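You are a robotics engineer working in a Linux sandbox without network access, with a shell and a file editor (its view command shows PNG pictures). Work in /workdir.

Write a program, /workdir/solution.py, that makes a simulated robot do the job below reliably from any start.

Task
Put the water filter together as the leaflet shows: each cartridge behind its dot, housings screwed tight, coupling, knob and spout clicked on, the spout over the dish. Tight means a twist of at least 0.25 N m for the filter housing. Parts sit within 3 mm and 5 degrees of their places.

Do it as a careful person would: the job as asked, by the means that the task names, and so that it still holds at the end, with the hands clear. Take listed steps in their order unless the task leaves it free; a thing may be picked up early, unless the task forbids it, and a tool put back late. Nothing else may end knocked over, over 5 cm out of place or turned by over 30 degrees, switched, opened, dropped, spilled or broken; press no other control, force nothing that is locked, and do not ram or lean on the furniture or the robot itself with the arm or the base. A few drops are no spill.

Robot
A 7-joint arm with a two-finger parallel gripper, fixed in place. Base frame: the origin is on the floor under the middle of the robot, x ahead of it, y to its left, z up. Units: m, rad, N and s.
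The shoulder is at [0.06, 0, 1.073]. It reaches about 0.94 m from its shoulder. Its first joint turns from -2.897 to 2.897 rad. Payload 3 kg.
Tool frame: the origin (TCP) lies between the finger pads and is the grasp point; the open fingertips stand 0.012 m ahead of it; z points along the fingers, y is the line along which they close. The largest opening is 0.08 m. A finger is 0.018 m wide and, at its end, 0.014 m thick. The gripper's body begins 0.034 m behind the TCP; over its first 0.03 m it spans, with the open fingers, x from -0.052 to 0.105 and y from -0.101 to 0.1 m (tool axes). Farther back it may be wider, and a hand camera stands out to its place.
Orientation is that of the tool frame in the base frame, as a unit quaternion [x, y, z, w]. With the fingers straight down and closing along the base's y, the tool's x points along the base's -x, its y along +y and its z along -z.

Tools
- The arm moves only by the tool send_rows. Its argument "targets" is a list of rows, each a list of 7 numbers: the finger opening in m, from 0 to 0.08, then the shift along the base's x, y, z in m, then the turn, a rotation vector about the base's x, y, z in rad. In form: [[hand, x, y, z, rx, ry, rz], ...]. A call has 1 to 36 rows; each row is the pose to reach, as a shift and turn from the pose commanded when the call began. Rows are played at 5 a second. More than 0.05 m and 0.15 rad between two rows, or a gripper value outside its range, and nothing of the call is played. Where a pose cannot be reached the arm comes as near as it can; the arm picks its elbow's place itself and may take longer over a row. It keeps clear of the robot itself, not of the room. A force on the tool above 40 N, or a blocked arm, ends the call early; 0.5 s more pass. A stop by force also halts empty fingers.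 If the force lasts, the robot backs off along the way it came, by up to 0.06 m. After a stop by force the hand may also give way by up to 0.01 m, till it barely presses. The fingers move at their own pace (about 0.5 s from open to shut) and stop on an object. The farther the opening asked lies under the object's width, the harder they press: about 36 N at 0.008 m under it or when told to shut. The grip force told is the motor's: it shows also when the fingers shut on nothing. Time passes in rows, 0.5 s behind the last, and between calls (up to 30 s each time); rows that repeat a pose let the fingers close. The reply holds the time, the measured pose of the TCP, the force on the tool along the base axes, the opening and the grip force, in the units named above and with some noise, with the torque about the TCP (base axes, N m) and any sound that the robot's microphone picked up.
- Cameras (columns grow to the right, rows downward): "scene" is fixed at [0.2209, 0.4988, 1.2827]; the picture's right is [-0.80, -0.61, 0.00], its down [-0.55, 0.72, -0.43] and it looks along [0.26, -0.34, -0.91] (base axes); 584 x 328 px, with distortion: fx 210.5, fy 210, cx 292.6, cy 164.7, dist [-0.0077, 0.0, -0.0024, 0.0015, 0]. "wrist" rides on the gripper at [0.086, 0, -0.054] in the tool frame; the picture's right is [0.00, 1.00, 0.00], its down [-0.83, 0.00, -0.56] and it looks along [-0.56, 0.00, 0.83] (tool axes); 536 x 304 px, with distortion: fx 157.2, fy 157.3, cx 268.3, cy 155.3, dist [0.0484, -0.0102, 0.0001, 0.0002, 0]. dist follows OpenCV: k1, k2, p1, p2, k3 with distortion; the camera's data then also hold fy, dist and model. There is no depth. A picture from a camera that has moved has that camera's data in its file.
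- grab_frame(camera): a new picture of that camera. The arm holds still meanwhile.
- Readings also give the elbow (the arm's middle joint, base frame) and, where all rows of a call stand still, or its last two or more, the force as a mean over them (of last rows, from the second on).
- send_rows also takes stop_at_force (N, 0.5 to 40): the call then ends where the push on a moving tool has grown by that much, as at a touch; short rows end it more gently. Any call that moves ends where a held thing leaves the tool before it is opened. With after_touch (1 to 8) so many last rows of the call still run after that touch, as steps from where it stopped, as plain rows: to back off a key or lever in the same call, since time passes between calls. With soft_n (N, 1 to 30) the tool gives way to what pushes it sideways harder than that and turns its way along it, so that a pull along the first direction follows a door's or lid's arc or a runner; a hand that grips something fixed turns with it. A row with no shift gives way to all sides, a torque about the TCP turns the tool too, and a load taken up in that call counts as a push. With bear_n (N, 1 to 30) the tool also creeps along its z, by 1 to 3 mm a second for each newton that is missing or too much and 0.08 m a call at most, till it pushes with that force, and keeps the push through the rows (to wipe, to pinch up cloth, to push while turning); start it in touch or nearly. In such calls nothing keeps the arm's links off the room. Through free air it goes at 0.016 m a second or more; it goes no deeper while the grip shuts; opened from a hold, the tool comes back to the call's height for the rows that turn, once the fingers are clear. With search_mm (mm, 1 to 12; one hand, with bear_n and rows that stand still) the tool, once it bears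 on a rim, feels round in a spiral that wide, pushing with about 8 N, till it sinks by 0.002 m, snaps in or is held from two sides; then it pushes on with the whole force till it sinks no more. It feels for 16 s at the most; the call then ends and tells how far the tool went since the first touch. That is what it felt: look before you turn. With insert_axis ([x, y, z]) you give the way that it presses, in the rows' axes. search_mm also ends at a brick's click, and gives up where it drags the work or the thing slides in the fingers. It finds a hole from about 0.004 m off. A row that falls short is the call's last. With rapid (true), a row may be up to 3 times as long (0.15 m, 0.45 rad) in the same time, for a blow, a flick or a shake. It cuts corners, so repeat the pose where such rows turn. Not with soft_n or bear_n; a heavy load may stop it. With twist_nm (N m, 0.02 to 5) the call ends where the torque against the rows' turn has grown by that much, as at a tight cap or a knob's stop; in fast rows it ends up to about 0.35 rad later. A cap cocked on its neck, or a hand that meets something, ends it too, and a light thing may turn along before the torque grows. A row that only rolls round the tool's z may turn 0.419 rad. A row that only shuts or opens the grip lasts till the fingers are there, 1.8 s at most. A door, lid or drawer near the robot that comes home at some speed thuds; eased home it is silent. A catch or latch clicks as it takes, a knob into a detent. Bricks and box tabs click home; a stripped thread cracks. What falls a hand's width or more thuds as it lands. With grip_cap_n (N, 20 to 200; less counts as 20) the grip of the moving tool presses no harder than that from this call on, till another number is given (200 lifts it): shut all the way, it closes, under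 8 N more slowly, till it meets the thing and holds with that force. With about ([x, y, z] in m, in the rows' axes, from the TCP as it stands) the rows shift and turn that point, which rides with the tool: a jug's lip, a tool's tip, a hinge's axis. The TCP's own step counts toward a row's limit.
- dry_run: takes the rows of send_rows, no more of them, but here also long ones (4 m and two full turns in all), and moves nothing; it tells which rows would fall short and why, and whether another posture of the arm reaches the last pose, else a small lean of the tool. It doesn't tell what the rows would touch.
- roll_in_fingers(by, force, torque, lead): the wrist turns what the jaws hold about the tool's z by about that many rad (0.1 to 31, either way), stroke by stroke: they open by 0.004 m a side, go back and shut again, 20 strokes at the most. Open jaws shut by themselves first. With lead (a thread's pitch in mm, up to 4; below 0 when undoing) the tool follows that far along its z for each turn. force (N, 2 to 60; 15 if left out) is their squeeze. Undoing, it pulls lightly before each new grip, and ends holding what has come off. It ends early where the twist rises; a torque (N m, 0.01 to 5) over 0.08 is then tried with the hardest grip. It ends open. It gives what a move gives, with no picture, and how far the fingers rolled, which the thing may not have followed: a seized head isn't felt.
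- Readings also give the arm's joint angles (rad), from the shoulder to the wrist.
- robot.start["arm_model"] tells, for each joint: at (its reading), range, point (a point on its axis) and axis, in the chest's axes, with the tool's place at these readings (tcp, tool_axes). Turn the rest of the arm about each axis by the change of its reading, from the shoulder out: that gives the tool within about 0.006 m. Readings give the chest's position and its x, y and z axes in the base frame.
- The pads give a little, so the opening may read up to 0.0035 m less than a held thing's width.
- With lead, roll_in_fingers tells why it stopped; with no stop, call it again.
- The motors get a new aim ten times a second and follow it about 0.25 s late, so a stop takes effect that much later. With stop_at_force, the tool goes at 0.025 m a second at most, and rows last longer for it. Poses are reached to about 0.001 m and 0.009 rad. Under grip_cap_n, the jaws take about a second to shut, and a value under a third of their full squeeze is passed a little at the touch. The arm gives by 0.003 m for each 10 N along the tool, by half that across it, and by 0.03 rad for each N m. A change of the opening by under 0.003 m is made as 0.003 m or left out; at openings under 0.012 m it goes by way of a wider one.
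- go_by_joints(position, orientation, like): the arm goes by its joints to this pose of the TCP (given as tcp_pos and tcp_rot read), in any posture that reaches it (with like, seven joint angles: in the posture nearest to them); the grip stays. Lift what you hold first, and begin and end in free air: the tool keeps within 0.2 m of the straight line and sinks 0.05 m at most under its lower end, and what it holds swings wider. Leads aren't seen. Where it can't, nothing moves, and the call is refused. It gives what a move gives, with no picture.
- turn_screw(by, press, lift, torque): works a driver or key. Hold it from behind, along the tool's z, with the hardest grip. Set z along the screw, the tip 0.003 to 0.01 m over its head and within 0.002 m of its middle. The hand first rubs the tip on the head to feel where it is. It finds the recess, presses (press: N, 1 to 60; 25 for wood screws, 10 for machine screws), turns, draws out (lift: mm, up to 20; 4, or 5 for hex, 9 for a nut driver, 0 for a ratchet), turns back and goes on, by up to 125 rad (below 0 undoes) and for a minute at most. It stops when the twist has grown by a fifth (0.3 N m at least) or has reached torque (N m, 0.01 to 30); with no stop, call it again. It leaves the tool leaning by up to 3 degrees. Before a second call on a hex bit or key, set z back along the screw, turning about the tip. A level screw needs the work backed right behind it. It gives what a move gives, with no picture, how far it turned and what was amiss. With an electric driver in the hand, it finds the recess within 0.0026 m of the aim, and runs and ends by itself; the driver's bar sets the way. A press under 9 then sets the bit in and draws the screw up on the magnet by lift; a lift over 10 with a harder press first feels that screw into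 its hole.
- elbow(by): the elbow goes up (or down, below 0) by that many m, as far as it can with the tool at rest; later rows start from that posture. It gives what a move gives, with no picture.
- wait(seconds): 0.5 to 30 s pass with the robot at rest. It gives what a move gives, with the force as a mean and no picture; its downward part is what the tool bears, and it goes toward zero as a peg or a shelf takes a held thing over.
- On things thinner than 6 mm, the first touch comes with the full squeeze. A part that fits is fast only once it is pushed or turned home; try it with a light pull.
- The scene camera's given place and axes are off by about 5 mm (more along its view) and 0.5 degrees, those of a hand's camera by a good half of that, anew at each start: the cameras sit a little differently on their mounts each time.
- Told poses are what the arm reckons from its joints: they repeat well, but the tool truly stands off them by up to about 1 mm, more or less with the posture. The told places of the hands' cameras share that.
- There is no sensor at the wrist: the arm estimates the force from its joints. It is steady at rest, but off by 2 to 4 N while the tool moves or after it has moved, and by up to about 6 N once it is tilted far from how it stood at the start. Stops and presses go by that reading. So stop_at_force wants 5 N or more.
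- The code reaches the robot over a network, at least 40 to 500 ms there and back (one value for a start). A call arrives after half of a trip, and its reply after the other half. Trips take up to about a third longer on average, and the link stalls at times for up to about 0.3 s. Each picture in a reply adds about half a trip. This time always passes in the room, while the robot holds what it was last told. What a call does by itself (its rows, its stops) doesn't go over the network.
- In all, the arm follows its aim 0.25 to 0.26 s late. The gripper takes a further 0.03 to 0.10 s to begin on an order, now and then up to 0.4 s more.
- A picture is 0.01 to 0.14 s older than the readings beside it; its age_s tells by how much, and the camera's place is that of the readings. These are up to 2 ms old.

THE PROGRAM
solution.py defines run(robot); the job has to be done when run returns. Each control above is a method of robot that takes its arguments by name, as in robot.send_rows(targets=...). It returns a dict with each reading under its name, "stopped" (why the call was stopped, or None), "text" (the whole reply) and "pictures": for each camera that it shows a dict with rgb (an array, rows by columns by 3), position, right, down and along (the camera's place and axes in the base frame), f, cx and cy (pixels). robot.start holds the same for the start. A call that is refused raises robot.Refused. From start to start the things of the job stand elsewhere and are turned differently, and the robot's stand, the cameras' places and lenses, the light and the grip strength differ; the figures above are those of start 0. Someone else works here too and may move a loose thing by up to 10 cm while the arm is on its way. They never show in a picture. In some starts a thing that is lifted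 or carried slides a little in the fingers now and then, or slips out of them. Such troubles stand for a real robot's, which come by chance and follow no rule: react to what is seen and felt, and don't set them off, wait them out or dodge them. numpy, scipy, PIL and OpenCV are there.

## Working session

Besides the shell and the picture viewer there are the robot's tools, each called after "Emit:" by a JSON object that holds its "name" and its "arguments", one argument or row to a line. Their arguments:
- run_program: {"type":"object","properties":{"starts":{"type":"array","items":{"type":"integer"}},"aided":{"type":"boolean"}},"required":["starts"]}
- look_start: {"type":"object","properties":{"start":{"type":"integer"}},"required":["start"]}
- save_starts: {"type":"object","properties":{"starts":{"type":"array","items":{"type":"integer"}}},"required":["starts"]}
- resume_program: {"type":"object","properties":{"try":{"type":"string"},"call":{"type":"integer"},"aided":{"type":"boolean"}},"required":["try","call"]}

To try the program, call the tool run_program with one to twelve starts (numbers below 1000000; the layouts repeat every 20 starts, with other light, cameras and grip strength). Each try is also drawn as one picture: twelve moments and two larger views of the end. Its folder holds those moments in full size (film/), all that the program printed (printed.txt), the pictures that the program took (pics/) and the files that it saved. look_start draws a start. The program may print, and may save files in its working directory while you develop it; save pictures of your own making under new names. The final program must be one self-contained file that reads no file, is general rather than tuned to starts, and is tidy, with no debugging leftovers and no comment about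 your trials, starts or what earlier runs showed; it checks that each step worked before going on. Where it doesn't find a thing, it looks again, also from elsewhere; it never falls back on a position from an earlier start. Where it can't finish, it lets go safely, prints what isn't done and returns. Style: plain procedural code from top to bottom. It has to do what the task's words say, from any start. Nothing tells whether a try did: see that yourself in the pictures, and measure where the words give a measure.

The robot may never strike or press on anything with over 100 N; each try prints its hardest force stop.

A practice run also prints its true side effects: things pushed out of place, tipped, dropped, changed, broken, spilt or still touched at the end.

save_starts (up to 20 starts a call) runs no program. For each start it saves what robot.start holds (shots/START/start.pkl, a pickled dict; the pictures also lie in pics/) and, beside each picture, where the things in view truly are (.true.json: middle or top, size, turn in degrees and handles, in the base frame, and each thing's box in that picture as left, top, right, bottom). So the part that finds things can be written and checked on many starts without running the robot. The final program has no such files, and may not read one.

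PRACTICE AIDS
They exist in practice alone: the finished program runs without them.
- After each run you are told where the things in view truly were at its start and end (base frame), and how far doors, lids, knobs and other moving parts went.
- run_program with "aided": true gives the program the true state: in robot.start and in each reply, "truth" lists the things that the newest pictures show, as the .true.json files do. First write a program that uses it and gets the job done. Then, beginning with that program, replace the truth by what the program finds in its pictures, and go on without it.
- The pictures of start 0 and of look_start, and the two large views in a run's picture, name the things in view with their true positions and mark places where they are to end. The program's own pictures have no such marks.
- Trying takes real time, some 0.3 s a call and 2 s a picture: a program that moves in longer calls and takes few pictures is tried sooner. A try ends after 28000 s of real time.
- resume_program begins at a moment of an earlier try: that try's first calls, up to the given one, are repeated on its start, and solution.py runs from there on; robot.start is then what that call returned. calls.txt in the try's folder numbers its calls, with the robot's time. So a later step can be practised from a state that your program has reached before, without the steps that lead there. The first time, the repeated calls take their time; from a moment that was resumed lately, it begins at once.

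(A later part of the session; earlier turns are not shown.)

```bash
cd /workdir && wc -l src/*.py && cat build.sh sm.sh lg.sh && cat src/a_arm.py
```

```text
  198 src/a_arm.py
  177 src/b_shapes.py
  306 src/c_vision.py
  219 src/d_move.py
  201 src/e_track.py
  522 src/f_job.py
   45 src/z_dev.py
 1668 total
#!/bin/bash
cd /workdir; cat src/[a-f]_*.py src/z_dev.py $1 > solution.py; python -m py_compile solution.py
#!/bin/bash
# summary of a run's log: debug lines only
f=$(ls -d runs/$1*)/log.txt
awk -v from="$2" 'BEGIN{on=(from=="")} index($0,"===== " from){on=1} on' $f | grep -v '^#.*' | grep -Ev "^    (${X:-part|travel|plan}) " | sed 's/^    //' | tr '\n' ';' | sed 's/=====/\n==/g' | cut -c1-${W:-900}; echo
#!/bin/bash
# usage: lg.sh run from to
f=$(ls -d runs/$1*)/log.txt
sed -n "${2:-1},${3:-9999}p" $f | sed -E 's/ \| stops so far[^|]*//; s/ q stops so far.*//; s/ q mean force: \[[^]]*\]//; s/ T\[[^]]*\]//; s/send_ //; s/the commanded pose is now the measured one//; s/\(the readings are from after the stop\)//' | grep -v ' look$' | cut -c1-${W:-210}
import math

import cv2
import numpy as np
from scipy.spatial.transform import Rotation

TABLE = 0.72
UP = np.array([0.0, 0.0, 1.0])
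MM = 0.001

ARM = {}
WORLD = {}


# ---------------------------------------------------------------- geometry

def unit(v):
    return v / np.maximum(np.linalg.norm(v, axis=-1, keepdims=True), 1e-12)


def turn(vector):
    return Rotation.from_rotvec(vector).as_matrix()


def turn_of(matrix):
    return Rotation.from_matrix(matrix).as_rotvec()


def heading(angle):
    return np.array([math.cos(angle), math.sin(angle), 0.0])


def wrap(angle):
    return (angle + math.pi) % (2 * math.pi) - math.pi


def tool_down(yaw, lean=0.0):
    """Fingers down and the hand camera facing along yaw; lean swings the fingertips that way."""
    return turn(UP * yaw) @ turn([0.0, -lean, 0.0]) @ np.diag([-1.0, 1.0, -1.0])


def circle(radius, count):
    angles = np.arange(count) * 2 * math.pi / count
    return radius * np.stack([np.cos(angles), np.sin(angles), 0 * angles], 1)


# ---------------------------------------------------------------- the arm's kinematics and room to move

HAND_BOXES = MM * np.array([
    [[-32, -50, -105], [32, 50, -34]],
    [[-25, -104, -125], [25, 104, -34]],
    [[-32, -102, -148], [32, 0, -100]],
    [[-52, -26, -80], [-25, 26, -34]],
    [[64, -17, -80], [107, 17, -33]],
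    [[30, -7, -100], [70, 7, -58]]])
FINGERTIP = 0.013
WRIST_RADIUS = 0.045
# A wall cupboard may hang over the back of the table: this far behind the base, the arm stays under this height.
CUPBOARD = (0.15, 1.32)
MAST = np.array([[-0.18, 0.18, 0.74], [-0.18, 0.18, 1.6]])


def learn_arm(start):
    model = start["arm_model"]
    axes = np.array(start["chest axes"]).T
    chest = np.array(start["chest position"])
    ARM["at"] = np.array(model["at"])
    ARM["low"], ARM["high"] = np.array(model["range"]).T
    ARM["point"] = np.array(model["point"]) @ axes.T + chest
    ARM["axis"] = unit(np.array(model["axis"]) @ axes.T)
    ARM["tcp"] = axes @ model["tcp"] + chest
    ARM["tool"] = Rotation.from_matrix(axes @ np.array(model["tool_axes"]).T).as_matrix()


def chain(q):
    """Joint points, joint axes, TCP and tool axes for each row of joint angles."""
    rot = np.tile(np.eye(3), (len(q), 1, 1))
    shift = np.zeros((len(q), 3))
    points, axes = [], []
    for i in range(7):
        points.append(rot @ ARM["point"][i] + shift)
        axes.append(rot @ ARM["axis"][i])
        step = turn(axes[i] * (q[:, i:i + 1] - ARM["at"][i]))
        rot = step @ rot
        shift = np.einsum("nij,nj->ni", step, shift - points[i]) + points[i]
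    return np.stack(points, 1), np.stack(axes, 1), rot @ ARM["tcp"] + shift, rot @ ARM["tool"]


def solve_joints(q, pos, rot, rounds):
    """Joint angles near q that reach the poses, and which of them do."""
    q = q.copy()
    for _ in range(rounds + 1):
        points, axes, tcp, tool = chain(q)
        miss = np.hstack([pos - tcp, 0.3 * turn_of(rot @ tool.transpose(0, 2, 1))])
        jac = np.concatenate([np.cross(axes, tcp[:, None] - points), 0.3 * axes], 2)
        room = np.minimum(q - ARM["low"], ARM["high"] - q)
        ease = np.clip(room / 0.3, 0.02, 1.0)[:, :, None]
        gram = jac.transpose(0, 2, 1) @ (ease * jac) + 2e-5 * np.eye(6)
        step = ((ease * jac) @ np.linalg.solve(gram, miss[:, :, None]))[:, :, 0]
        step /= np.maximum(1.0, np.abs(step).max(1, keepdims=True) / 0.35)
        q = np.clip(q + step, ARM["low"] + 0.02, ARM["high"] - 0.02)
    return q, np.linalg.norm(miss, axis=1) < 0.001


def postures(pos, rot):
    """Various postures for each pose: the joint angles and the index of the pose that they reach."""
    swings = [(0.0, 0.0)] + [(side * s, lift) for side in (1, -1)
                             for s, lift in ((0.5, -0.3), (0.5, 0.4), (1.1, -0.5), (1.1, 0.6), (1.6, 1.0), (1.6, -1.0))]
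    index = np.repeat(np.arange(len(pos)), len(swings))
    swing, lift = np.tile(swings, (len(pos), 1)).T
    pos, rot = pos[index], rot[index]
    bearing = np.arctan2(pos[:, 1], pos[:, 0] - ARM["point"][0, 0])
    yaw = np.arctan2(-rot[:, 0, 1], rot[:, 1, 1])
    middle = (ARM["low"][6] + ARM["high"][6]) / 2
    roll = wrap(bearing - yaw - middle) + middle
    one = np.ones(len(pos))
    seeds = np.stack([bearing + swing, lift, -swing, 2.5 * one, lift * swing * 0.6, 0.8 * one, roll], 1)
    q, good = solve_joints(np.clip(seeds, ARM["low"] + 0.2, ARM["high"] - 0.2), pos, rot, 24)
    return q[good], index[good]


def segment_distance(points, a, b):
    """Distances (n, m) from points (m, 3) or (n, m, 3) to n segments."""
    along = (b - a)[:, None]
    rel = points - a[:, None]
    part = np.clip((rel * along).sum(2) / (along * along).sum(2), 0.0, 1.0)
    return np.linalg.norm(rel - part[:, :, None] * along, axis=2)


def finger_boxes(opening):
    half = opening / 2
    boxes = [[[-0.0095, half, -0.012], [0.0095, half + 0.015, FINGERTIP]],
             [[-0.011, half, -0.034], [0.011, half + 0.026, -0.012]]]
    return np.array(boxes + [[[lo[0], -hi[1], lo[2]], [hi[0], -lo[1], hi[2]]] for lo, hi in boxes])


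def hand_room(pos, rot, cloud, boxes):
    """The gap between the hand, at each of the poses, and the cloud (x, y, z, radius) or the table."""
    gaps = np.full(len(pos), 0.1)
    for i in range(len(pos)):
        local = (cloud[:, :3] - pos[i]) @ rot[i]
        near = (np.abs(local[:, :2]).max(1) < 0.15) & (local[:, 2] < 0.22)
        if near.any():
            local = local[near]
            out = np.maximum(boxes[:, None, 0] - local, local - boxes[:, None, 1])
            gap = np.linalg.norm(np.maximum(out, 0.0), axis=2) + np.minimum(out.max(2), 0.0)
            side = np.hypot(local[:, 0], local[:, 1]) - WRIST_RADIUS
            wrist = np.hypot(np.maximum(side, 0.0), np.maximum(local[:, 2] + 0.095, 0.0))
            gaps[i] = (np.minimum(gap.min(0), wrist) - cloud[near, 3]).min()
    slope = rot[:, None, 2]
    lowest = pos[:, 2] + np.minimum(HAND_BOXES[:, 0] * slope, HAND_BOXES[:, 1] * slope).sum(2).min(1)
    return np.minimum(gaps, lowest - TABLE - 0.008)


def arm_room(q, cloud):
    """For each posture, the gap from the forearm and wrist to the cloud, and from the arm to the robot itself."""
    points, axes, tcp, tool = chain(q)
    wrist, side, fore = points[:, 5], axes[:, 5], axes[:, 4]
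    links = [(wrist - 0.01 * side, wrist + 0.08 * side, 0.053),
             (wrist, tcp - 0.21 * tool[:, :, 2], 0.05),
             (wrist + 0.085 * side, wrist + 0.06 * side - 0.19 * fore, 0.04),
             (wrist - 0.22 * fore, points[:, 3], 0.06)]
    tall = cloud[cloud[:, 2] > TABLE + 0.1]
    room = np.full(len(q), 0.1)
    for a, b, radius in links:
        if len(tall):
            room = np.minimum(room, (segment_distance(tall[None, :, :3], a, b) - tall[:, 3]).min(1) - radius)
    tops = np.stack([wrist, wrist + 0.08 * side, (wrist + points[:, 3]) / 2 + 0.04 * side, points[:, 3]], 1)
    if "base" in WORLD:
        back = (tops - WORLD["base"]["pos"]) @ WORLD["base"]["rot"][:, 0]
        room = np.clip(np.maximum(CUPBOARD[0] - back, CUPBOARD[1] - tops[:, :, 2]).min(1) - 0.05, 0.008, room)
    knobs = MM * np.array([[86, 0, -56, 28], [0, 80, -58, 30], [0, -80, -58, 30], [0, 80, -100, 30], [0, -75, -120, 34],
                           [0, 0, -60, 45], [0, 0, -140, 46], [0, 0, -210, 50], [0, 0, -270, 48]])
    balls = np.concatenate([tcp[:, None] + np.einsum("nij,kj->nki", tool, knobs[:, :3]),
                            np.stack([wrist, wrist + 0.08 * side, wrist + 0.07 * side - 0.1 * fore], 1)], 1)
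    radii = np.r_[knobs[:, 3], 0.053, 0.053, 0.04]
    shoulder = points[:, 0]
    body = [(shoulder - 0.33 * UP, shoulder - 0.24 * UP, 0.075), (shoulder - 0.24 * UP, shoulder, 0.062),
            (shoulder - 0.075 * axes[:, 1], shoulder + 0.075 * axes[:, 1], 0.06),
            (shoulder - 0.08 * axes[:, 1], shoulder - 0.14 * UP, 0.055),
            (shoulder + 0.08 * axes[:, 1], shoulder + 0.14 * axes[:, 2], 0.055)]
    own = np.full(len(q), 0.1)
    for a, b, radius in body:
        own = np.minimum(own, (segment_distance(balls, a, b) - radii).min(1) - radius)
    elbow = np.stack([points[:, 2], points[:, 3] + 0.06 * axes[:, 3], points[:, 3] - 0.06 * axes[:, 3]], 1)
    own = np.minimum(own, segment_distance(elbow, MAST[:1], MAST[1:]).min(1) - 0.09)
    return room, own


def posture_cost(q, cloud):
    room, own = arm_room(q, cloud)
    limit = np.minimum(q - ARM["low"], ARM["high"] - q)
    return (gap_cost(room - 0.004) + 0.6 * gap_cost(own - 0.012)
            + 8 * (np.maximum(0.25 - limit, 0.0) ** 2).sum(1) * 4 + 0.3 * q[:, 4] ** 2 + 0.1 * q[:, 2] ** 2)


def gap_cost(gap):
    return (np.maximum(0.022 - gap, 0.0) / 0.012) ** 3
```

```bash
cd /workdir && cat src/d_move.py
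```

```text
# ---------------------------------------------------------------- moving

HAND = {"held": None, "plan": None}
OVER_ALL = TABLE + 0.215


class Trouble(Exception):
    """A step didn't go as it should."""


def note(reply, may_stop=False):
    """Keep the readings; a lost load or a stop that wasn't looked for is trouble."""
    HAND.update(pos=np.array(reply["tcp_pos"]), rot=Rotation.from_quat(reply["tcp_rot"]).as_matrix(),
                q=np.array(reply["joint angles"]), width=reply["width"], force=np.array(reply["wrist_force"]),
                torque=np.array(reply["torque"]), text=reply["text"])
    held = HAND["held"]
    if held and HAND["width"] < max(0.002, held["width"] - 0.006):
        HAND["held"] = None
        WORLD[held["name"]] = dict(held_in_world(held, HAND["pos"], HAND["rot"]), lost=True)
        raise Trouble(f"the {held['name']} slipped out of the fingers")
    if reply["stopped"] and not may_stop:
        raise Trouble(f"the arm stopped: {reply['stopped']}")
    return reply["stopped"]


def held_in_world(held, pos, rot):
    return make_thing(held["kind"], pos + rot @ held["pos"], rot @ held["rot"])


def play(robot, steps, **options):
    """Send rows of shift and turn with the present opening; gives the reason if one of the options ended them."""
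    rows = [[HAND["opening"], *map(float, step)] for step in steps]
    return note(robot.send_rows(targets=rows, **options), may_stop=bool(options))


def glide(robot, shift, spin=(0, 0, 0), pace=0.03, rest=1, **options):
    """Go straight by shift and spin, at pace (m for each row)."""
    step = np.r_[shift, spin]
    count = int(min(36 - rest, max(1, math.ceil(max(np.linalg.norm(shift) / pace, np.linalg.norm(spin) / 0.13)))))
    return play(robot, [step * min(1.0, (i + 1) / count) for i in range(count + rest)], **options)


def move(robot, pos, rot=None, **options):
    spin = np.zeros(3) if rot is None else turn_of(rot @ HAND["rot"].T)
    return glide(robot, pos - HAND["pos"], spin, **options)


def settle(robot, pos, rot):
    """Come to the pose from above. The joints' friction then acts as it will on the way farther down."""
    for above in (0.007, 0.0035, 0.0):
        move(robot, pos + above * UP, rot, pace=0.008, rest=1)
    if np.linalg.norm(pos - HAND["pos"]) > 0.003:
        raise Trouble("the arm doesn't get to its place")


def set_fingers(robot, opening):
    HAND["opening"] = float(np.clip(opening, 0.0, 0.08))
    play(robot, np.zeros((3, 6)))


def look(robot):
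    return make_view(robot.grab_frame(camera="wrist")["pictures"]["wrist"], HAND["width"])


def others_than(*names):
    return [thing for name, thing in WORLD.items() if name not in names]


def cloud_without(*names):
    return np.vstack([cloud_of(thing) for thing in others_than(*names)] + [np.zeros((0, 4))])


def load_box(held):
    """The box, in the tool's axes, round a held thing."""
    if held is None:
        return np.zeros((0, 2, 3))
    balls = cloud_of(held)
    return np.array([[(balls[:, :3] - balls[:, 3:]).min(0), (balls[:, :3] + balls[:, 3:]).max(0)]])


def hand_cost(pos, rot, cloud, opening, load):
    near = cloud[np.linalg.norm(cloud[:, :2] - pos[:, :2].mean(0), axis=1) < 0.2 + np.ptp(pos[:, :2], axis=0).max()]
    return (gap_cost(hand_room(pos, rot, near, HAND_BOXES))
            + gap_cost(hand_room(pos, rot, near, np.vstack([finger_boxes(opening), load])) + 0.013))


def plan_visit(goals, rots, dislike, rise, opening, cloud, held=None):
    """Choose among goal poses, and the way to it: down from above, in from the side and down by rise."""
    load = load_box(held)
    top = clear_height(held)
    hovers = goals + rise * UP
    cost = dislike + np.maximum(hand_cost(goals, rots, cloud, opening, load[:0]), hand_cost(hovers, rots, cloud, opening, load[:0]))
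    chosen = np.argsort(cost)[:30]
    q, index = postures(goals[chosen], rots[chosen])
    if not len(q):
        raise Trouble("the place is out of reach")
    index = chosen[index]
    total = cost[index] + posture_cost(q, cloud)
    keep = []
    for i in np.argsort(total):
        if len(keep) < 24 and all(index[i] != index[k] or np.abs(q[i] - q[k]).max() > 0.3 for k in keep):
            keep.append(i)
    q, index, total = q[keep], index[keep], total[keep]
    best = None
    for offset in np.vstack([np.zeros((1, 3))] + [circle(radius, 8) for radius in (0.035, 0.08, 0.13)]):
        extra = 8 * np.linalg.norm(offset) + 0.2 * offset.any()
        live = np.flatnonzero(total + extra < (best["cost"] if best else np.inf))
        if not len(live):
            break
        poses, back = np.unique(index[live], return_inverse=True)
        sides = hovers[poses] + offset
        tops = np.c_[sides[:, :2], np.maximum(sides[:, 2], top)]
        legs = [np.linspace(goals[poses], hovers[poses], 2 + int(rise / 0.04))[1:],
                np.linspace(hovers[poses], sides, 1 + math.ceil(np.linalg.norm(offset) / 0.025))[1:],
                np.linspace(sides, tops, 8)[1:]]
        joints, worst, along = q[live], np.zeros(len(live)), np.zeros(len(poses))
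        for leg, stations in enumerate(legs):
            for station in stations:
                joints, good = solve_joints(joints, station[back], rots[poses][back], 4)
                worst = np.maximum(worst, posture_cost(joints, cloud) + 100 * ~good)
                if leg:
                    along = np.maximum(along, hand_cost(station, rots[poses], cloud, opening, load))
        sums = total[live] + worst + along[back] + extra
        k = sums.argmin()
        if best is None or sums[k] < best["cost"]:
            i = index[live[k]]
            best = {"cost": sums[k], "choice": i, "goal": goals[i], "rot": rots[i], "hover": hovers[i], "offset": offset,
                    "top": tops[back[k]], "joints": joints[k], "final": q[live[k]]}
    return best


def swing_cost(first, last, cloud, held):
    """How near to anything the arm comes, and how far the hand strays, when the joints go straight."""
    q = np.linspace(first, last, 6 + int(np.abs(last - first).max() / 0.1))
    _, _, tcp, tool = chain(q)
    room, own = arm_room(q, cloud)
    hand = hand_room(tcp, tool, cloud, np.vstack([HAND_BOXES, finger_boxes(0.08), load_box(held)]))
    near = gap_cost(np.minimum(room, hand) - 0.008) + gap_cost(own)
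    sag = min(tcp[0, 2], tcp[-1, 2]) - tcp[:, 2].min()
    stray = segment_distance(tcp[None], tcp[:1], tcp[-1:] + 1e-6).max()
    tilt = np.arccos(np.clip(-tool[:, 2, 2], -1, 1))
    return (near.max() - max(near[0], near[-1]) + 100 * max(0.0, sag - 0.025) + 30 * max(0.0, stray - 0.13)
            + 5 * max(0.0, tilt.max() - max(tilt[0], tilt[-1]) - 0.35))


def route(first, last, cloud, held, splits=3):
    """Postures by which the arm gets from first to last through free air, and the cost of the worst leg."""
    direct = swing_cost(first, last, cloud, held)
    if direct < 0.4 or not splits:
        return [last], direct
    between = (first + last) / 2
    _, _, tcp, tool = chain(np.array([first, last, between]))
    out = (tcp - ARM["point"][0]) * [1, 1, 0]
    reach, height = np.linalg.norm(out[:2], axis=1).mean(), tcp[:2, 2].max()
    ways = [unit(unit(out[0]) + unit(out[1])), unit(out[2])]
    vias = np.array([ARM["point"][0] * [1, 1, 0] + (reach + more) * way + (height + lift) * UP
                     for way in ways for more in (0.0, -0.07, 0.07, 0.15) for lift in (0.0, 0.05, 0.13)])
    level = tool_down(math.atan2(-tool[2, 0, 1], tool[2, 1, 1]), np.arcsin(tool[:2, 2, 0]).mean() * -1)
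    q, good = solve_joints(np.tile(between, (len(vias), 1)), vias, np.tile(level, (len(vias), 1, 1)), 20)
    if not good.any():
        return [last], direct
    q = q[good]
    own = (posture_cost(q, cloud) + 0.3 * np.abs(q - between).sum(1)
           + gap_cost(hand_room(vias[good], chain(q)[3], cloud, np.vstack([HAND_BOXES, finger_boxes(0.08), load_box(held)])) - 0.008))
    shortlist = np.argsort(own)[:8]
    best = min(shortlist, key=lambda i: own[i] + swing_cost(first, q[i], cloud, held) + swing_cost(q[i], last, cloud, held))
    (there, cost), (on, more) = route(first, q[best], cloud, held, splits - 1), route(q[best], last, cloud, held, splits - 1)
    return (there + on, max(cost, more)) if max(cost, more) < direct else ([last], direct)


def travel(robot, pos, rot, joints, cloud):
    """Go by the joints through the free air above the things."""
    stations, cost = route(HAND["q"], joints, cloud, HAND["held"])
    debug("travel", round(cost, 2), len(stations))
    _, _, places, turns = chain(np.array(stations))
    places[-1], turns[-1] = pos, rot
    for place, axes, posture in zip(places, turns, stations):
        quat = Rotation.from_matrix(axes).as_quat()
        try:
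            note(robot.go_by_joints(position=place.tolist(), orientation=quat.tolist(), like=posture.tolist()))
        except robot.Refused:
            debug("REFUSED")
            _, _, line, tools = chain(np.linspace(HAND["q"], posture, 5))
            for i in range(1, 5):
                move(robot, np.r_[line[i, :2], max(line[i, 2], min(line[0, 2], line[4, 2]))], tools[i], rest=0)
    move(robot, pos, rot)


def go_over(robot, plan, cloud):
    debug("plan", round(plan["cost"], 2), plan["offset"], np.round(plan["final"], 1))
    if plan["cost"] > 40:
        raise Trouble("there is no room for the hand")
    go_clear(robot)
    travel(robot, plan["top"], plan["rot"], plan["joints"], cloud)


def go_down(robot, plan):
    HAND["plan"] = plan
    if plan["offset"].any():
        move(robot, plan["hover"] + plan["offset"], plan["rot"], pace=0.02, rest=0)
    move(robot, plan["hover"], plan["rot"], pace=0.02, rest=2)


def go_clear(robot):
    """Back up into the free air, the way that the hand came down."""
    plan, HAND["plan"] = HAND["plan"], None
    if plan and HAND["pos"][2] < plan["hover"][2] - 0.003:
        move(robot, np.r_[HAND["pos"][:2], plan["hover"][2]], pace=0.008, rest=0)
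    if plan and plan["offset"].any():
        glide(robot, plan["offset"], pace=0.02, rest=0)
    top = clear_height(HAND["held"])
    if HAND["pos"][2] < top - 0.005:
        move(robot, np.r_[HAND["pos"][:2], top], rest=0)


def clear_height(held):
    return OVER_ALL + max([FINGERTIP] + list(load_box(held)[:, 1, 2]))
```

```bash
cd /workdir && sed -n 1,420p src/f_job.py
```

```text
# ---------------------------------------------------------------- taking a part

# For each kind (mm): the height of the grip over its foot, its width there, the opening for taking and for leaving it,
# how high it is held over its seat before it goes in, its top, and the push (N) that seats it.
CARTRIDGE_GRIP = (73, 36, 56, 56, 22, 102, 12)
GRIPS = {"dish": (22, 56, 76, 68, 13, 18, 12), "grille": (16.5, 48, 68, 60, 11, 8, 12), "knob": (19, 32, 52, 46, 21, 24, 30),
         "coupling": (19, 19, 42, 36, 23, 28, 30), "seal": (12, 4, 22, 36, 19.5, 4, 0), "cap": (17.5, 28, 44, 44, 18, 18, 20),
         "housing": (128, 36, 56, 54, 113, 133, 0), "spout": (147, 12, 40, 36, 24, 174, 30),
         "sediment": CARTRIDGE_GRIP, "carbon": CARTRIDGE_GRIP, "ceramic": CARTRIDGE_GRIP}
SEAL_WALL = 0.024
NECK_TOP = 0.017
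YAWS = np.arange(-12, 12) * math.pi / 12


def grip_of(kind):
    keys = ("height", "width", "take", "leave", "hover", "top")
    return dict(zip(keys, np.array(GRIPS[kind][:6]) * MM), push=GRIPS[kind][6])


def hidden_share(things, eyes, others):
    """How much of each thing's outline the others hide from the eye that goes with it."""
    shares = []
    for thing, eye in zip(things, eyes):
        points = outline(thing, eye)[0][::4]
        shares.append(np.any([covered(points, eye, other, 1.0) for other in others] + [np.zeros(len(points))], 0).mean())
    return np.array(shares)


def plan_take(name, cloud):
    """The best way to take a standing part; the plan's grip is the TCP's place from the part's foot."""
    thing = WORLD[name]
    kind, grip = thing["kind"], grip_of(thing["kind"])
    if kind == "spout":
        tip_lean = math.asin(thing["rot"][2, 0])
        choices = [(yaw_of(thing) + math.pi + spin, lean - tip_lean, grip["height"] * thing["rot"][:, 2], 4 * abs(spin) + 3 * lean)
                   for spin in (0, 0.12, -0.12, 0.25, -0.25) for lean in (0, 0.15, 0.3)]
    elif kind == "seal":
        tipped = thing["rot"][:, 2] * [1, 1, 0]
        if np.linalg.norm(tipped) > 0.2:
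            sides, height = [math.atan2(-tipped[1], -tipped[0])], grip["height"] + 0.012
        elif thing["pos"][2] > TABLE + 0.008:
            sides, height = yaw_of(WORLD["big tray"]) + np.array([1, -1]) * math.pi / 2, grip["height"]
        else:
            sides, height = YAWS, FINGERTIP
        choices = [(yaw, 0, SEAL_WALL * thing["rot"][2, 2] * heading(side) + height * UP, 0.3 * abs(wrap(yaw - bearing_of(thing["pos"]))))
                   for side in sides for yaw in (side + math.pi / 2, side - math.pi / 2)]
    else:
        choices = [(bearing_of(thing["pos"]) + yaw, lean, (grip["height"] + 0.005 * abs(lean)) * UP, 0.03 * yaw ** 2 + 4 * abs(lean))
                   for yaw in YAWS for lean in (0, -0.2, 0.2, -0.4)]
    rots = np.array([tool_down(yaw, lean) for yaw, lean, _, _ in choices])
    grips = np.array([choice[2] for choice in choices])
    rise = max(0.03, grip["top"] + 0.022 - grip["height"])
    eyes = thing["pos"] + grips + rise * UP + rots @ CAMERA["at"]
    others = [other for other in others_than(name) if other["kind"] in GRIPS and np.linalg.norm((other["pos"] - thing["pos"])[:2]) < 0.14]
    dislike = np.array([choice[3] for choice in choices]) + 3 * hidden_share([thing] * len(eyes), eyes, others)
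    plan = plan_visit(thing["pos"] + grips, rots, dislike, rise, grip["take"], cloud)
    return dict(plan, grip=grips[plan["choice"]], foot=thing["pos"])


def find_again(robot, name):
    """Look round for a part that isn't where it was thought to be."""
    spot = WORLD[name]["pos"]
    for spin, height in ((0.0, 1.0), (1.0, 1.0), (-1.0, 1.0), (0.0, 1.1)):
        view = look_from(robot, np.r_[spot[:2], height], bearing_of(spot) + spin, -0.15)
        WORLD[name] = make_thing(WORLD[name]["kind"], np.r_[spot[:2], ground_under(WORLD[name])])
        if track_part([view], name, 0.008):
            return
    WORLD[name]["lost"] = True
    raise Trouble(f"the {name} isn't to be found")


def look_beside(robot, name):
    """Look at the spout across its bend, for only that shows how it leans."""
    thing = WORLD[name]
    yaw = min((yaw_of(thing) + side * 1.4 for side in (1, -1)), key=lambda yaw: abs(wrap(yaw - bearing_of(thing["pos"]))))
    view = look_from(robot, place_in(thing, np.array([-0.04, 0, 0.25])) - 0.06 * heading(yaw), yaw)
    track_part([view], name, 0.012)
    return view


def go_to_part(robot, name):
    """Bring the open fingers just over the part, wherever it is by then."""
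    if WORLD[name]["pos"][2] > TABLE + 0.02 and "lost" not in WORLD[name]:
        plan = plan_take(name, cloud_without(name, "base"))
        go_over(robot, plan, cloud_without())
        set_fingers(robot, grip_of(WORLD[name]["kind"])["take"])
        go_down(robot, plan)
        return plan
    for _ in range(5):
        if "lost" in WORLD[name]:
            find_again(robot, name)
        beside = [look_beside(robot, name)] if WORLD[name]["kind"] == "spout" else []
        cloud = cloud_without(name)
        plan = plan_take(name, cloud)
        go_over(robot, plan, cloud_without())
        set_fingers(robot, grip_of(WORLD[name]["kind"])["take"])
        view = look(robot)
        if well_shown(view, name) and not track_part([view] + beside, name, 0.006):
            WORLD[name]["lost"] = True
            continue
        track_around(view, plan["goal"], name)
        if np.linalg.norm(WORLD[name]["pos"] - plan["foot"]) > 0.008 or np.abs(cloud_without(name) - cloud).max() > 0.012:
            continue
        go_down(robot, plan)
        if not track_part([look(robot)] + beside, name, 0.008):
            WORLD[name]["lost"] = True
        elif np.linalg.norm(WORLD[name]["pos"] - plan["foot"]) < 0.012:
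            return plan
    raise Trouble(f"the {name} doesn't stay in view")


def take(robot, name):
    plan = go_to_part(robot, name)
    thing = WORLD[name]
    kind, grip = thing["kind"], grip_of(thing["kind"])
    goal = place_in(thing, grip["height"] * UP) if kind == "spout" else thing["pos"] + plan["grip"]
    for _ in range(2):
        move(robot, np.r_[goal[:2], HAND["pos"][2] - 0.003], plan["rot"], pace=0.008)
    if move(robot, goal, plan["rot"], pace=0.005, rest=2, stop_at_force=10) and HAND["pos"][2] > goal[2] + 0.002:
        raise Trouble(f"the fingers met something on the way to the {name}")
    set_fingers(robot, 0.0)
    if not max(0.0022, grip["width"] - 0.004) < HAND["width"] < grip["width"] + 0.0025:
        set_fingers(robot, grip["take"])
        raise Trouble(f"the fingers didn't close on the {name} as they should")
    pos, rot = (thing["pos"] - HAND["pos"]) @ HAND["rot"], HAND["rot"].T @ thing["rot"]
    pos[1] = math.copysign(SEAL_WALL, pos[1]) if kind == "seal" else 0.0
    if kind == "spout":
        axis = unit(rot[:, 2] * [1, 0, 1])
        rot = np.stack([np.cross([0, -1, 0], axis), [0, -1, 0], axis], 1)
    HAND["held"] = dict(make_thing(kind, pos, rot), name=name, width=HAND["width"], home=WORLD.pop(name))
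    if thing["rot"][2, 2] > 0.97:
        measure_grip(look(robot))
    elif kind == "seal":
        HAND["held"].update(pos=np.array([0, pos[1], 0.01]), rot=HAND["rot"].T)
    glide(robot, (HAND["rot"] @ rot)[:, 2] * (0.025 if kind == "spout" else 0.012), pace=0.005, rest=0)


def keep_held(view, thing):
    HAND["held"].update(pos=(thing["pos"] - view["tcp"]) @ view["tool"], rot=view["tool"].T @ thing["rot"])


def held_in_view(view):
    """The held part, to be told by its edges alone; what may hide it; and axes across the pads, between them and up the part."""
    held = HAND["held"]
    thing = held_in_world(held, view["tcp"], view["tool"])
    if held["kind"] != "seal":
        thing = dict(thing, kind="held", shape=shape_of(held))
    others = [WORLD["base"]] + [WORLD[name] for name in FITTED if held["kind"] != "housing"]
    between, up = view["tool"][:, 1], thing["rot"][:, 2]
    return thing, others, np.stack([unit(np.cross(between, up)), between, up], 1)


def measure_grip(view):
    """Measure where the fingers have the part while it still stands, so that its height is known."""
    before, others, axes = held_in_view(view)
    spin = {"spout": (0.003, 0.03, 0), "seal": (0.01, 0.01, 0)}.get(HAND["held"]["kind"], (0, 0, 0))
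    thing, share = fit_thing([view], before, others, freedom((0.003, 0.001, 0), spin, axes), pivot=view["tcp"])
    debug("grip", np.round((thing["pos"] - before["pos"]) @ view["tool"] * 1e3, 1), np.round(turn_of(thing["rot"] @ before["rot"].T) @ view["tool"], 3), round(share, 2), round(likeness([view], thing, others), 2), held_truth(view, thing))
    keep_held(view, thing)


def measure_held(view):
    """See whether the held part has slid along the fingers or, failing that, swung between them."""
    before, others, axes = held_in_view(view)
    long = grip_of(HAND["held"]["kind"])["top"] > 0.05
    slides = np.outer(np.arange(-0.012, 0.0085, 0.0005), axes[:, 2])
    scores = shift_scores([view], before, others, slides) * (1 - 8 * np.linalg.norm(slides, axis=1))
    thing, share = fit_thing([view], dict(before, pos=before["pos"] + slides[scores.argmax()]), others,
                             freedom((0, 0.0005, 0.002), (0.003 * long, 0.01 * long, 0), axes), pivot=view["tcp"])
    if HAND["held"]["kind"] == "seal":
        thing, share = fit_thing([view], before, others, freedom((0.0003, 0.0005, 0.002), (0.02, 0.01, 0), axes), pivot=view["tcp"])
    score = likeness([view], thing, others)
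    shifts = square(0.008, 0.001) @ axes[:, [0, 2, 1]].T
    best = (0.0, None)
    for angle in np.arange(-0.3, 0.31, 0.025 if long else 0.075):
        swing = turn(angle * axes[:, 1])
        guess = dict(before, pos=view["tcp"] + swing @ (before["pos"] - view["tcp"]), rot=swing @ before["rot"])
        scores = shift_scores([view], guess, others, shifts)
        if scores.max() > best[0]:
            best = (scores.max(), dict(guess, pos=guess["pos"] + shifts[scores.argmax()]))
    swung, _ = fit_thing([view], best[1], others, freedom((0.001, 0.0005, 0.002), (0.005, 0.05, 0), axes), pivot=view["tcp"])
    other = likeness([view], swung, others)
    if other > max(1.2 * score, 0.42):
        thing = swung
    debug("held", np.round((thing["pos"] - before["pos"]) @ view["tool"] * 1e3, 1), np.round(turn_of(thing["rot"] @ before["rot"].T) @ view["tool"], 3), round(share, 2), round(score, 2), round(other, 2), held_truth(view, thing))
    keep_held(view, thing)


# ---------------------------------------------------------------- fitting a part

def plan_put(local, cloud):
    """The best way to bring the held part, upright, to its seat on the base."""
    held, base = HAND["held"], WORLD["base"]
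    grip = grip_of(held["kind"])
    upright = base["rot"] @ held["rot"].T
    facing = wrap(math.atan2(-upright[0, 1], upright[1, 1]) - yaw_of(base))
    spins = np.zeros(1) if held["kind"] == "spout" else YAWS - facing
    rots = turn(np.outer(spins, UP)) @ upright
    goals = place_in(base, local) - rots @ held["pos"]
    stop = NECK_TOP * (held["kind"] == "seal")
    return plan_visit(goals + stop * UP, rots, 0.4 * wrap(spins + facing) ** 2 * (len(spins) > 1), grip["hover"] - stop, grip["leave"], cloud, held)


def seat_in_view(view, local):
    """Where the held part's foot is to end. A cap goes by its cartridge and the grille by the dish, for these have play."""
    kind = HAND["held"]["kind"]
    bearers = {"cap": CARTRIDGES, "grille": ("dish",)}.get(kind, ())
    for name in bearers:
        if name in FITTED and FITTED[name][1] == local[1]:
            lean = 0.02 * (kind == "cap")
            bearer, _ = fit_thing([view], WORLD[name], hiders(view, name), freedom((0.001, 0.001, 0), (lean, lean, 0)))
            debug("bearer", np.round((place_in(bearer, local - FITTED[name]) - place_in(WORLD["base"], local)) * 1e3, 1))
            return place_in(bearer, local - FITTED[name])
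    return place_in(WORLD["base"], local)


def line_up(robot, local, height, slack=0.0012):
    """Bring the held part upright over its seat, height above it, by what the camera shows of both."""
    for attempt in range(7):
        view = look(robot)
        measure_held(view)
        if track_base(view, 0.004) > 0.02:
            raise Trouble("the base was moved")
        seat = seat_in_view(view, local)
        held = HAND["held"]
        thing = held_in_world(held, view["tcp"], view["tool"])
        righting = np.cross(thing["rot"][:, 2], UP)
        if held["kind"] == "spout":
            righting = righting + UP * wrap(yaw_of(WORLD["base"]) - yaw_of(thing))
        rot = turn(righting) @ view["tool"]
        goal = seat + height * UP - rot @ held["pos"]
        miss = np.linalg.norm((seat - thing["pos"])[:2])
        debug("miss", np.round((seat - thing["pos"]) * 1e3, 1), np.round(righting, 3))
        goal, rot = goal + HAND["pos"] - view["tcp"], rot @ view["tool"].T @ HAND["rot"]
        if miss < slack * (1 + 0.12 * attempt) and np.linalg.norm(righting) < 0.015 + 0.003 * attempt and abs(goal[2] - HAND["pos"][2]) < 2 * slack:
            for below in () if held["kind"] == "seal" else (0.0015, 0.003):
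                move(robot, goal - below * UP, rot, pace=0.003)
            return
        settle(robot, goal, rot)
    raise Trouble("the part doesn't line up with its seat")


def gap_to(local):
    """How far the held part's foot is above its seat."""
    return (HAND["pos"] + HAND["rot"] @ HAND["held"]["pos"] - place_in(WORLD["base"], local))[2]


def clicked():
    return "snap" in HAND["text"] or "click" in HAND["text"]


def touch_down(robot, depth):
    """Go down slowly till the push has grown by 10 N, at most by depth and what the arm gives. Tells of a click."""
    glide(robot, -UP * (depth + 0.006), pace=0.003, rest=2, stop_at_force=10)
    return clicked()


def push_home(robot, force):
    """From a light touch, push harder step by step, till a click or up to force, and ease off. Tells of a click."""
    start, light, aim = HAND["pos"][2], HAND["force"][2], 0.0
    heard = False
    while aim < 0.03 and not heard and HAND["force"][2] - light < force - 2:
        step = 0.003 if HAND["force"][2] - light < force - 20 else 0.0013
        if glide(robot, -UP * step, pace=0.0013, rest=2, stop_at_force=40):
            return clicked()
        aim += step
        heard = clicked()
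    glide(robot, UP * (aim - start + HAND["pos"][2]), pace=0.003, rest=2)
    return heard


def insert(robot, local):
    """Lower the held part into its seat; tells of a click."""
    kind = HAND["held"]["kind"]
    grip = grip_of(kind)
    rim = {"housing": 0.0135}.get(kind, 0.0095 if grip["push"] > 15 else 0.0029)
    for attempt in range(3):
        line_up(robot, local, 0.026 if kind == "housing" else grip["hover"])
        heard = touch_down(robot, gap_to(local))
        debug("gap", gap_to(local) * 1e3)
        if gap_to(local) > rim and attempt and kind not in CARTRIDGES + ("seal",):
            play(robot, np.zeros((30, 6)), bear_n=10, search_mm=3)
            debug("gap after search", gap_to(local) * 1e3)
        if rim < gap_to(local) < 0.015 and kind in CARTRIDGES:
            push_home(robot, 28)
            debug("gap after pushing on", gap_to(local) * 1e3)
            if gap_to(local) < 0.007:
                return False
        if gap_to(local) < rim:
            if grip["push"] > 15 and not heard:
                heard = push_home(robot, grip["push"])
                debug("gap after push", gap_to(local) * 1e3, heard)
            if heard or kind != "spout":
                return heard
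        glide(robot, UP * max(0.005, min(0.026, grip["hover"]) - gap_to(local)), pace=0.004, rest=2)
    raise Trouble("the part doesn't go into its seat")


def leave(robot, local):
    """Open the fingers and draw them up past the part."""
    held, HAND["held"] = HAND["held"], None
    grip = grip_of(held["kind"])
    WORLD[held["name"]] = make_thing(held["kind"], place_in(WORLD["base"], local), WORLD["base"]["rot"])
    if held["kind"] != "seal":
        set_fingers(robot, HAND["width"] + 0.0045)
        glide(robot, UP * (0.002 if grip["top"] > 0.05 else 0.008), pace=0.002)
    set_fingers(robot, grip["leave"])
    glide(robot, UP * max(0.02, grip["top"] + 0.02 - grip["height"]), pace=0.006, rest=2)


def seat_of(name, local):
    return make_thing(WORLD[name]["kind"], place_in(WORLD["base"], local), WORLD["base"]["rot"])


def seal_on_neck(view, seat, others):
    """The pose, level or cocked, in which a seal on its neck explains the most of the red in the view."""
    def red_shown(thing):
        spots = place_in(thing, circle(0.0249, 48) + 0.002 * UP)
        return (sample(view["tints"]["red"], project(view, spots[unhidden(view, spots, others)])) - 0.6).sum()

    guesses = [dict(seat, pos=seat["pos"] + 0.012 * tilt ** 2 * heading(way) + height * UP, rot=turn(tilt * heading(way + math.pi / 2)))
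               for tilt in (0, 0.14, 0.28, 0.41) for way in (YAWS[::2] if tilt else [0])
               for height in np.arange(0.025 * tilt, 0.022 - 0.022 * tilt, 0.0015)]
    moves = freedom((0.001, 0.001, 0.002), (0.02, 0.02, 0))
    fits = [fit_thing([view], guess, others, moves)[0] for guess in sorted(guesses, key=red_shown)[-6:] + [seat]]
    return max(fits, key=lambda thing: red_shown(thing) * likeness([view], thing, others))


def find_on_seat(robot, name, local):
    """How far off its seat a picture shows the part, and how tilted; a part that isn't there at all is lost."""
    view = look(robot)
    track_base(view, 0.004, name)
    others, seat = hiders(view, name), seat_of(name, local)
    if seat["kind"] == "seal":
        thing = seal_on_neck(view, seat, others)
    elif seat["kind"] == "cap":
        thing, _ = locate([view], seat, others, 0.012)
    else:
        lifts = np.outer(np.arange(-0.002, 0.022, 0.0005), UP)
        thing = dict(seat, pos=seat["pos"] + lifts[shift_scores([view], seat, others, lifts).argmax()])
        thing, _ = fit_thing([view], thing, others, freedom((0.0003, 0.0003, 0.005)))
    score = likeness([view], thing, others)
    debug("over seat", name, np.round((thing["pos"] - seat["pos"]) * 1e3, 1), round(math.degrees(math.acos(min(1, thing["rot"][2, 2])))), round(score, 2))
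    if not seen(thing, 1.15 * score):
        WORLD[name]["lost"] = True
        raise Trouble(f"the {name} isn't on its seat")
    WORLD[name] = thing
    return thing["pos"] - seat["pos"], math.acos(min(1.0, thing["rot"][2, 2]))


def hover_over(robot, name, goal, yaw, opening):
    """Bring the fingers 0.03 m over the goal, turned as near to yaw, or its opposite, as there is room for."""
    cloud = cloud_without(name, "base")
    now = math.atan2(-HAND["rot"][0, 1], HAND["rot"][1, 1])
    rots = np.array([tool_down(yaw + spin) for spin in YAWS])
    plan = plan_visit(np.tile(goal, (len(rots), 1)), rots, 2 * np.abs(np.sin(YAWS)) + 0.2 * np.abs(wrap(yaw + YAWS - now)), 0.03, opening, cloud)
    if abs(wrap(yaw + YAWS[plan["choice"]] - now)) > 0.05 or np.linalg.norm(plan["hover"] - HAND["pos"]) > 0.05:
        go_over(robot, plan, cloud_without())
        go_down(robot, plan)
    set_fingers(robot, opening)
    settle(robot, plan["hover"], plan["rot"])
    return plan


def press(robot, name, local, spin=0.0):
    """Push a part home with the fingertips; gives how high it then stands over its seat."""
    kind = WORLD[name]["kind"]
    opening = {"seal": 0.048, "dish": 0.04}.get(kind, 0.0)
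    goal = place_in(WORLD["base"], local + (grip_of(kind)["top"] + FINGERTIP) * UP)
    plan = hover_over(robot, name, goal, math.atan2(-HAND["rot"][0, 1], HAND["rot"][1, 1]) + spin, opening)
    if not touch_down(robot, 0.03) and kind != "housing":
        push_home(robot, 32 if kind in ("seal", "knob", "coupling") or HAND["pos"][2] > goal[2] + 0.0015 else 10)
    gap = HAND["pos"][2] - goal[2]
    debug("pressed", name, gap * 1e3)
    move(robot, plan["hover"], pace=0.008, rest=2)
    set_fingers(robot, 0.06)
    return gap


def straighten(robot, name, local, lean):
    """Push a cap, and the leaning cartridge under it, upright between the fingers."""
    grip = grip_of("cap")
    goal = place_in(WORLD["base"], local + grip["height"] * UP)
    plan = hover_over(robot, name, goal, math.atan2(lean[1], lean[0]) + math.pi / 2, 0.06)
    move(robot, goal, plan["rot"], pace=0.004, rest=2, stop_at_force=10)
    set_fingers(robot, grip["width"] + 0.0008)
    set_fingers(robot, 0.06)
    move(robot, plan["hover"], pace=0.008, rest=2)


def check_seat(robot, name, local, heard):
    """See that the part sits in its place, and help it there where it doesn't."""
    kind = WORLD[name]["kind"]
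    if kind == "spout":
        return
    if kind == "housing":
        if press(robot, name, local) > 0.002:
            raise Trouble(f"the {name} isn't down on its seal")
        return
    for attempt in range(5):
        off, tilt = find_on_seat(robot, name, local)
        if np.linalg.norm(off) < 0.0018 and tilt < 0.06 and (heard or attempt or kind not in ("knob", "coupling", "seal")):
            return
        if tilt > 0.25:
            raise Trouble(f"the {name} is cocked on its neck")
        if kind == "cap" and attempt:
            straighten(robot, name, local, off)
        elif press(robot, name, local, (attempt > 0) * math.pi / 2) < 0.001 and attempt > 1:
            return
    raise Trouble(f"the {name} doesn't sit in its place")


def screw_on(robot, local):
    """Turn the held housing down its thread till it is tight, and feel that it is."""
    held, HAND["held"] = HAND["held"], None
    WORLD[held["name"]] = make_thing("housing", place_in(WORLD["base"], local))
    nominal = place_in(WORLD["base"], local + grip_of("housing")["height"] * UP)
    for call in range(4):
```

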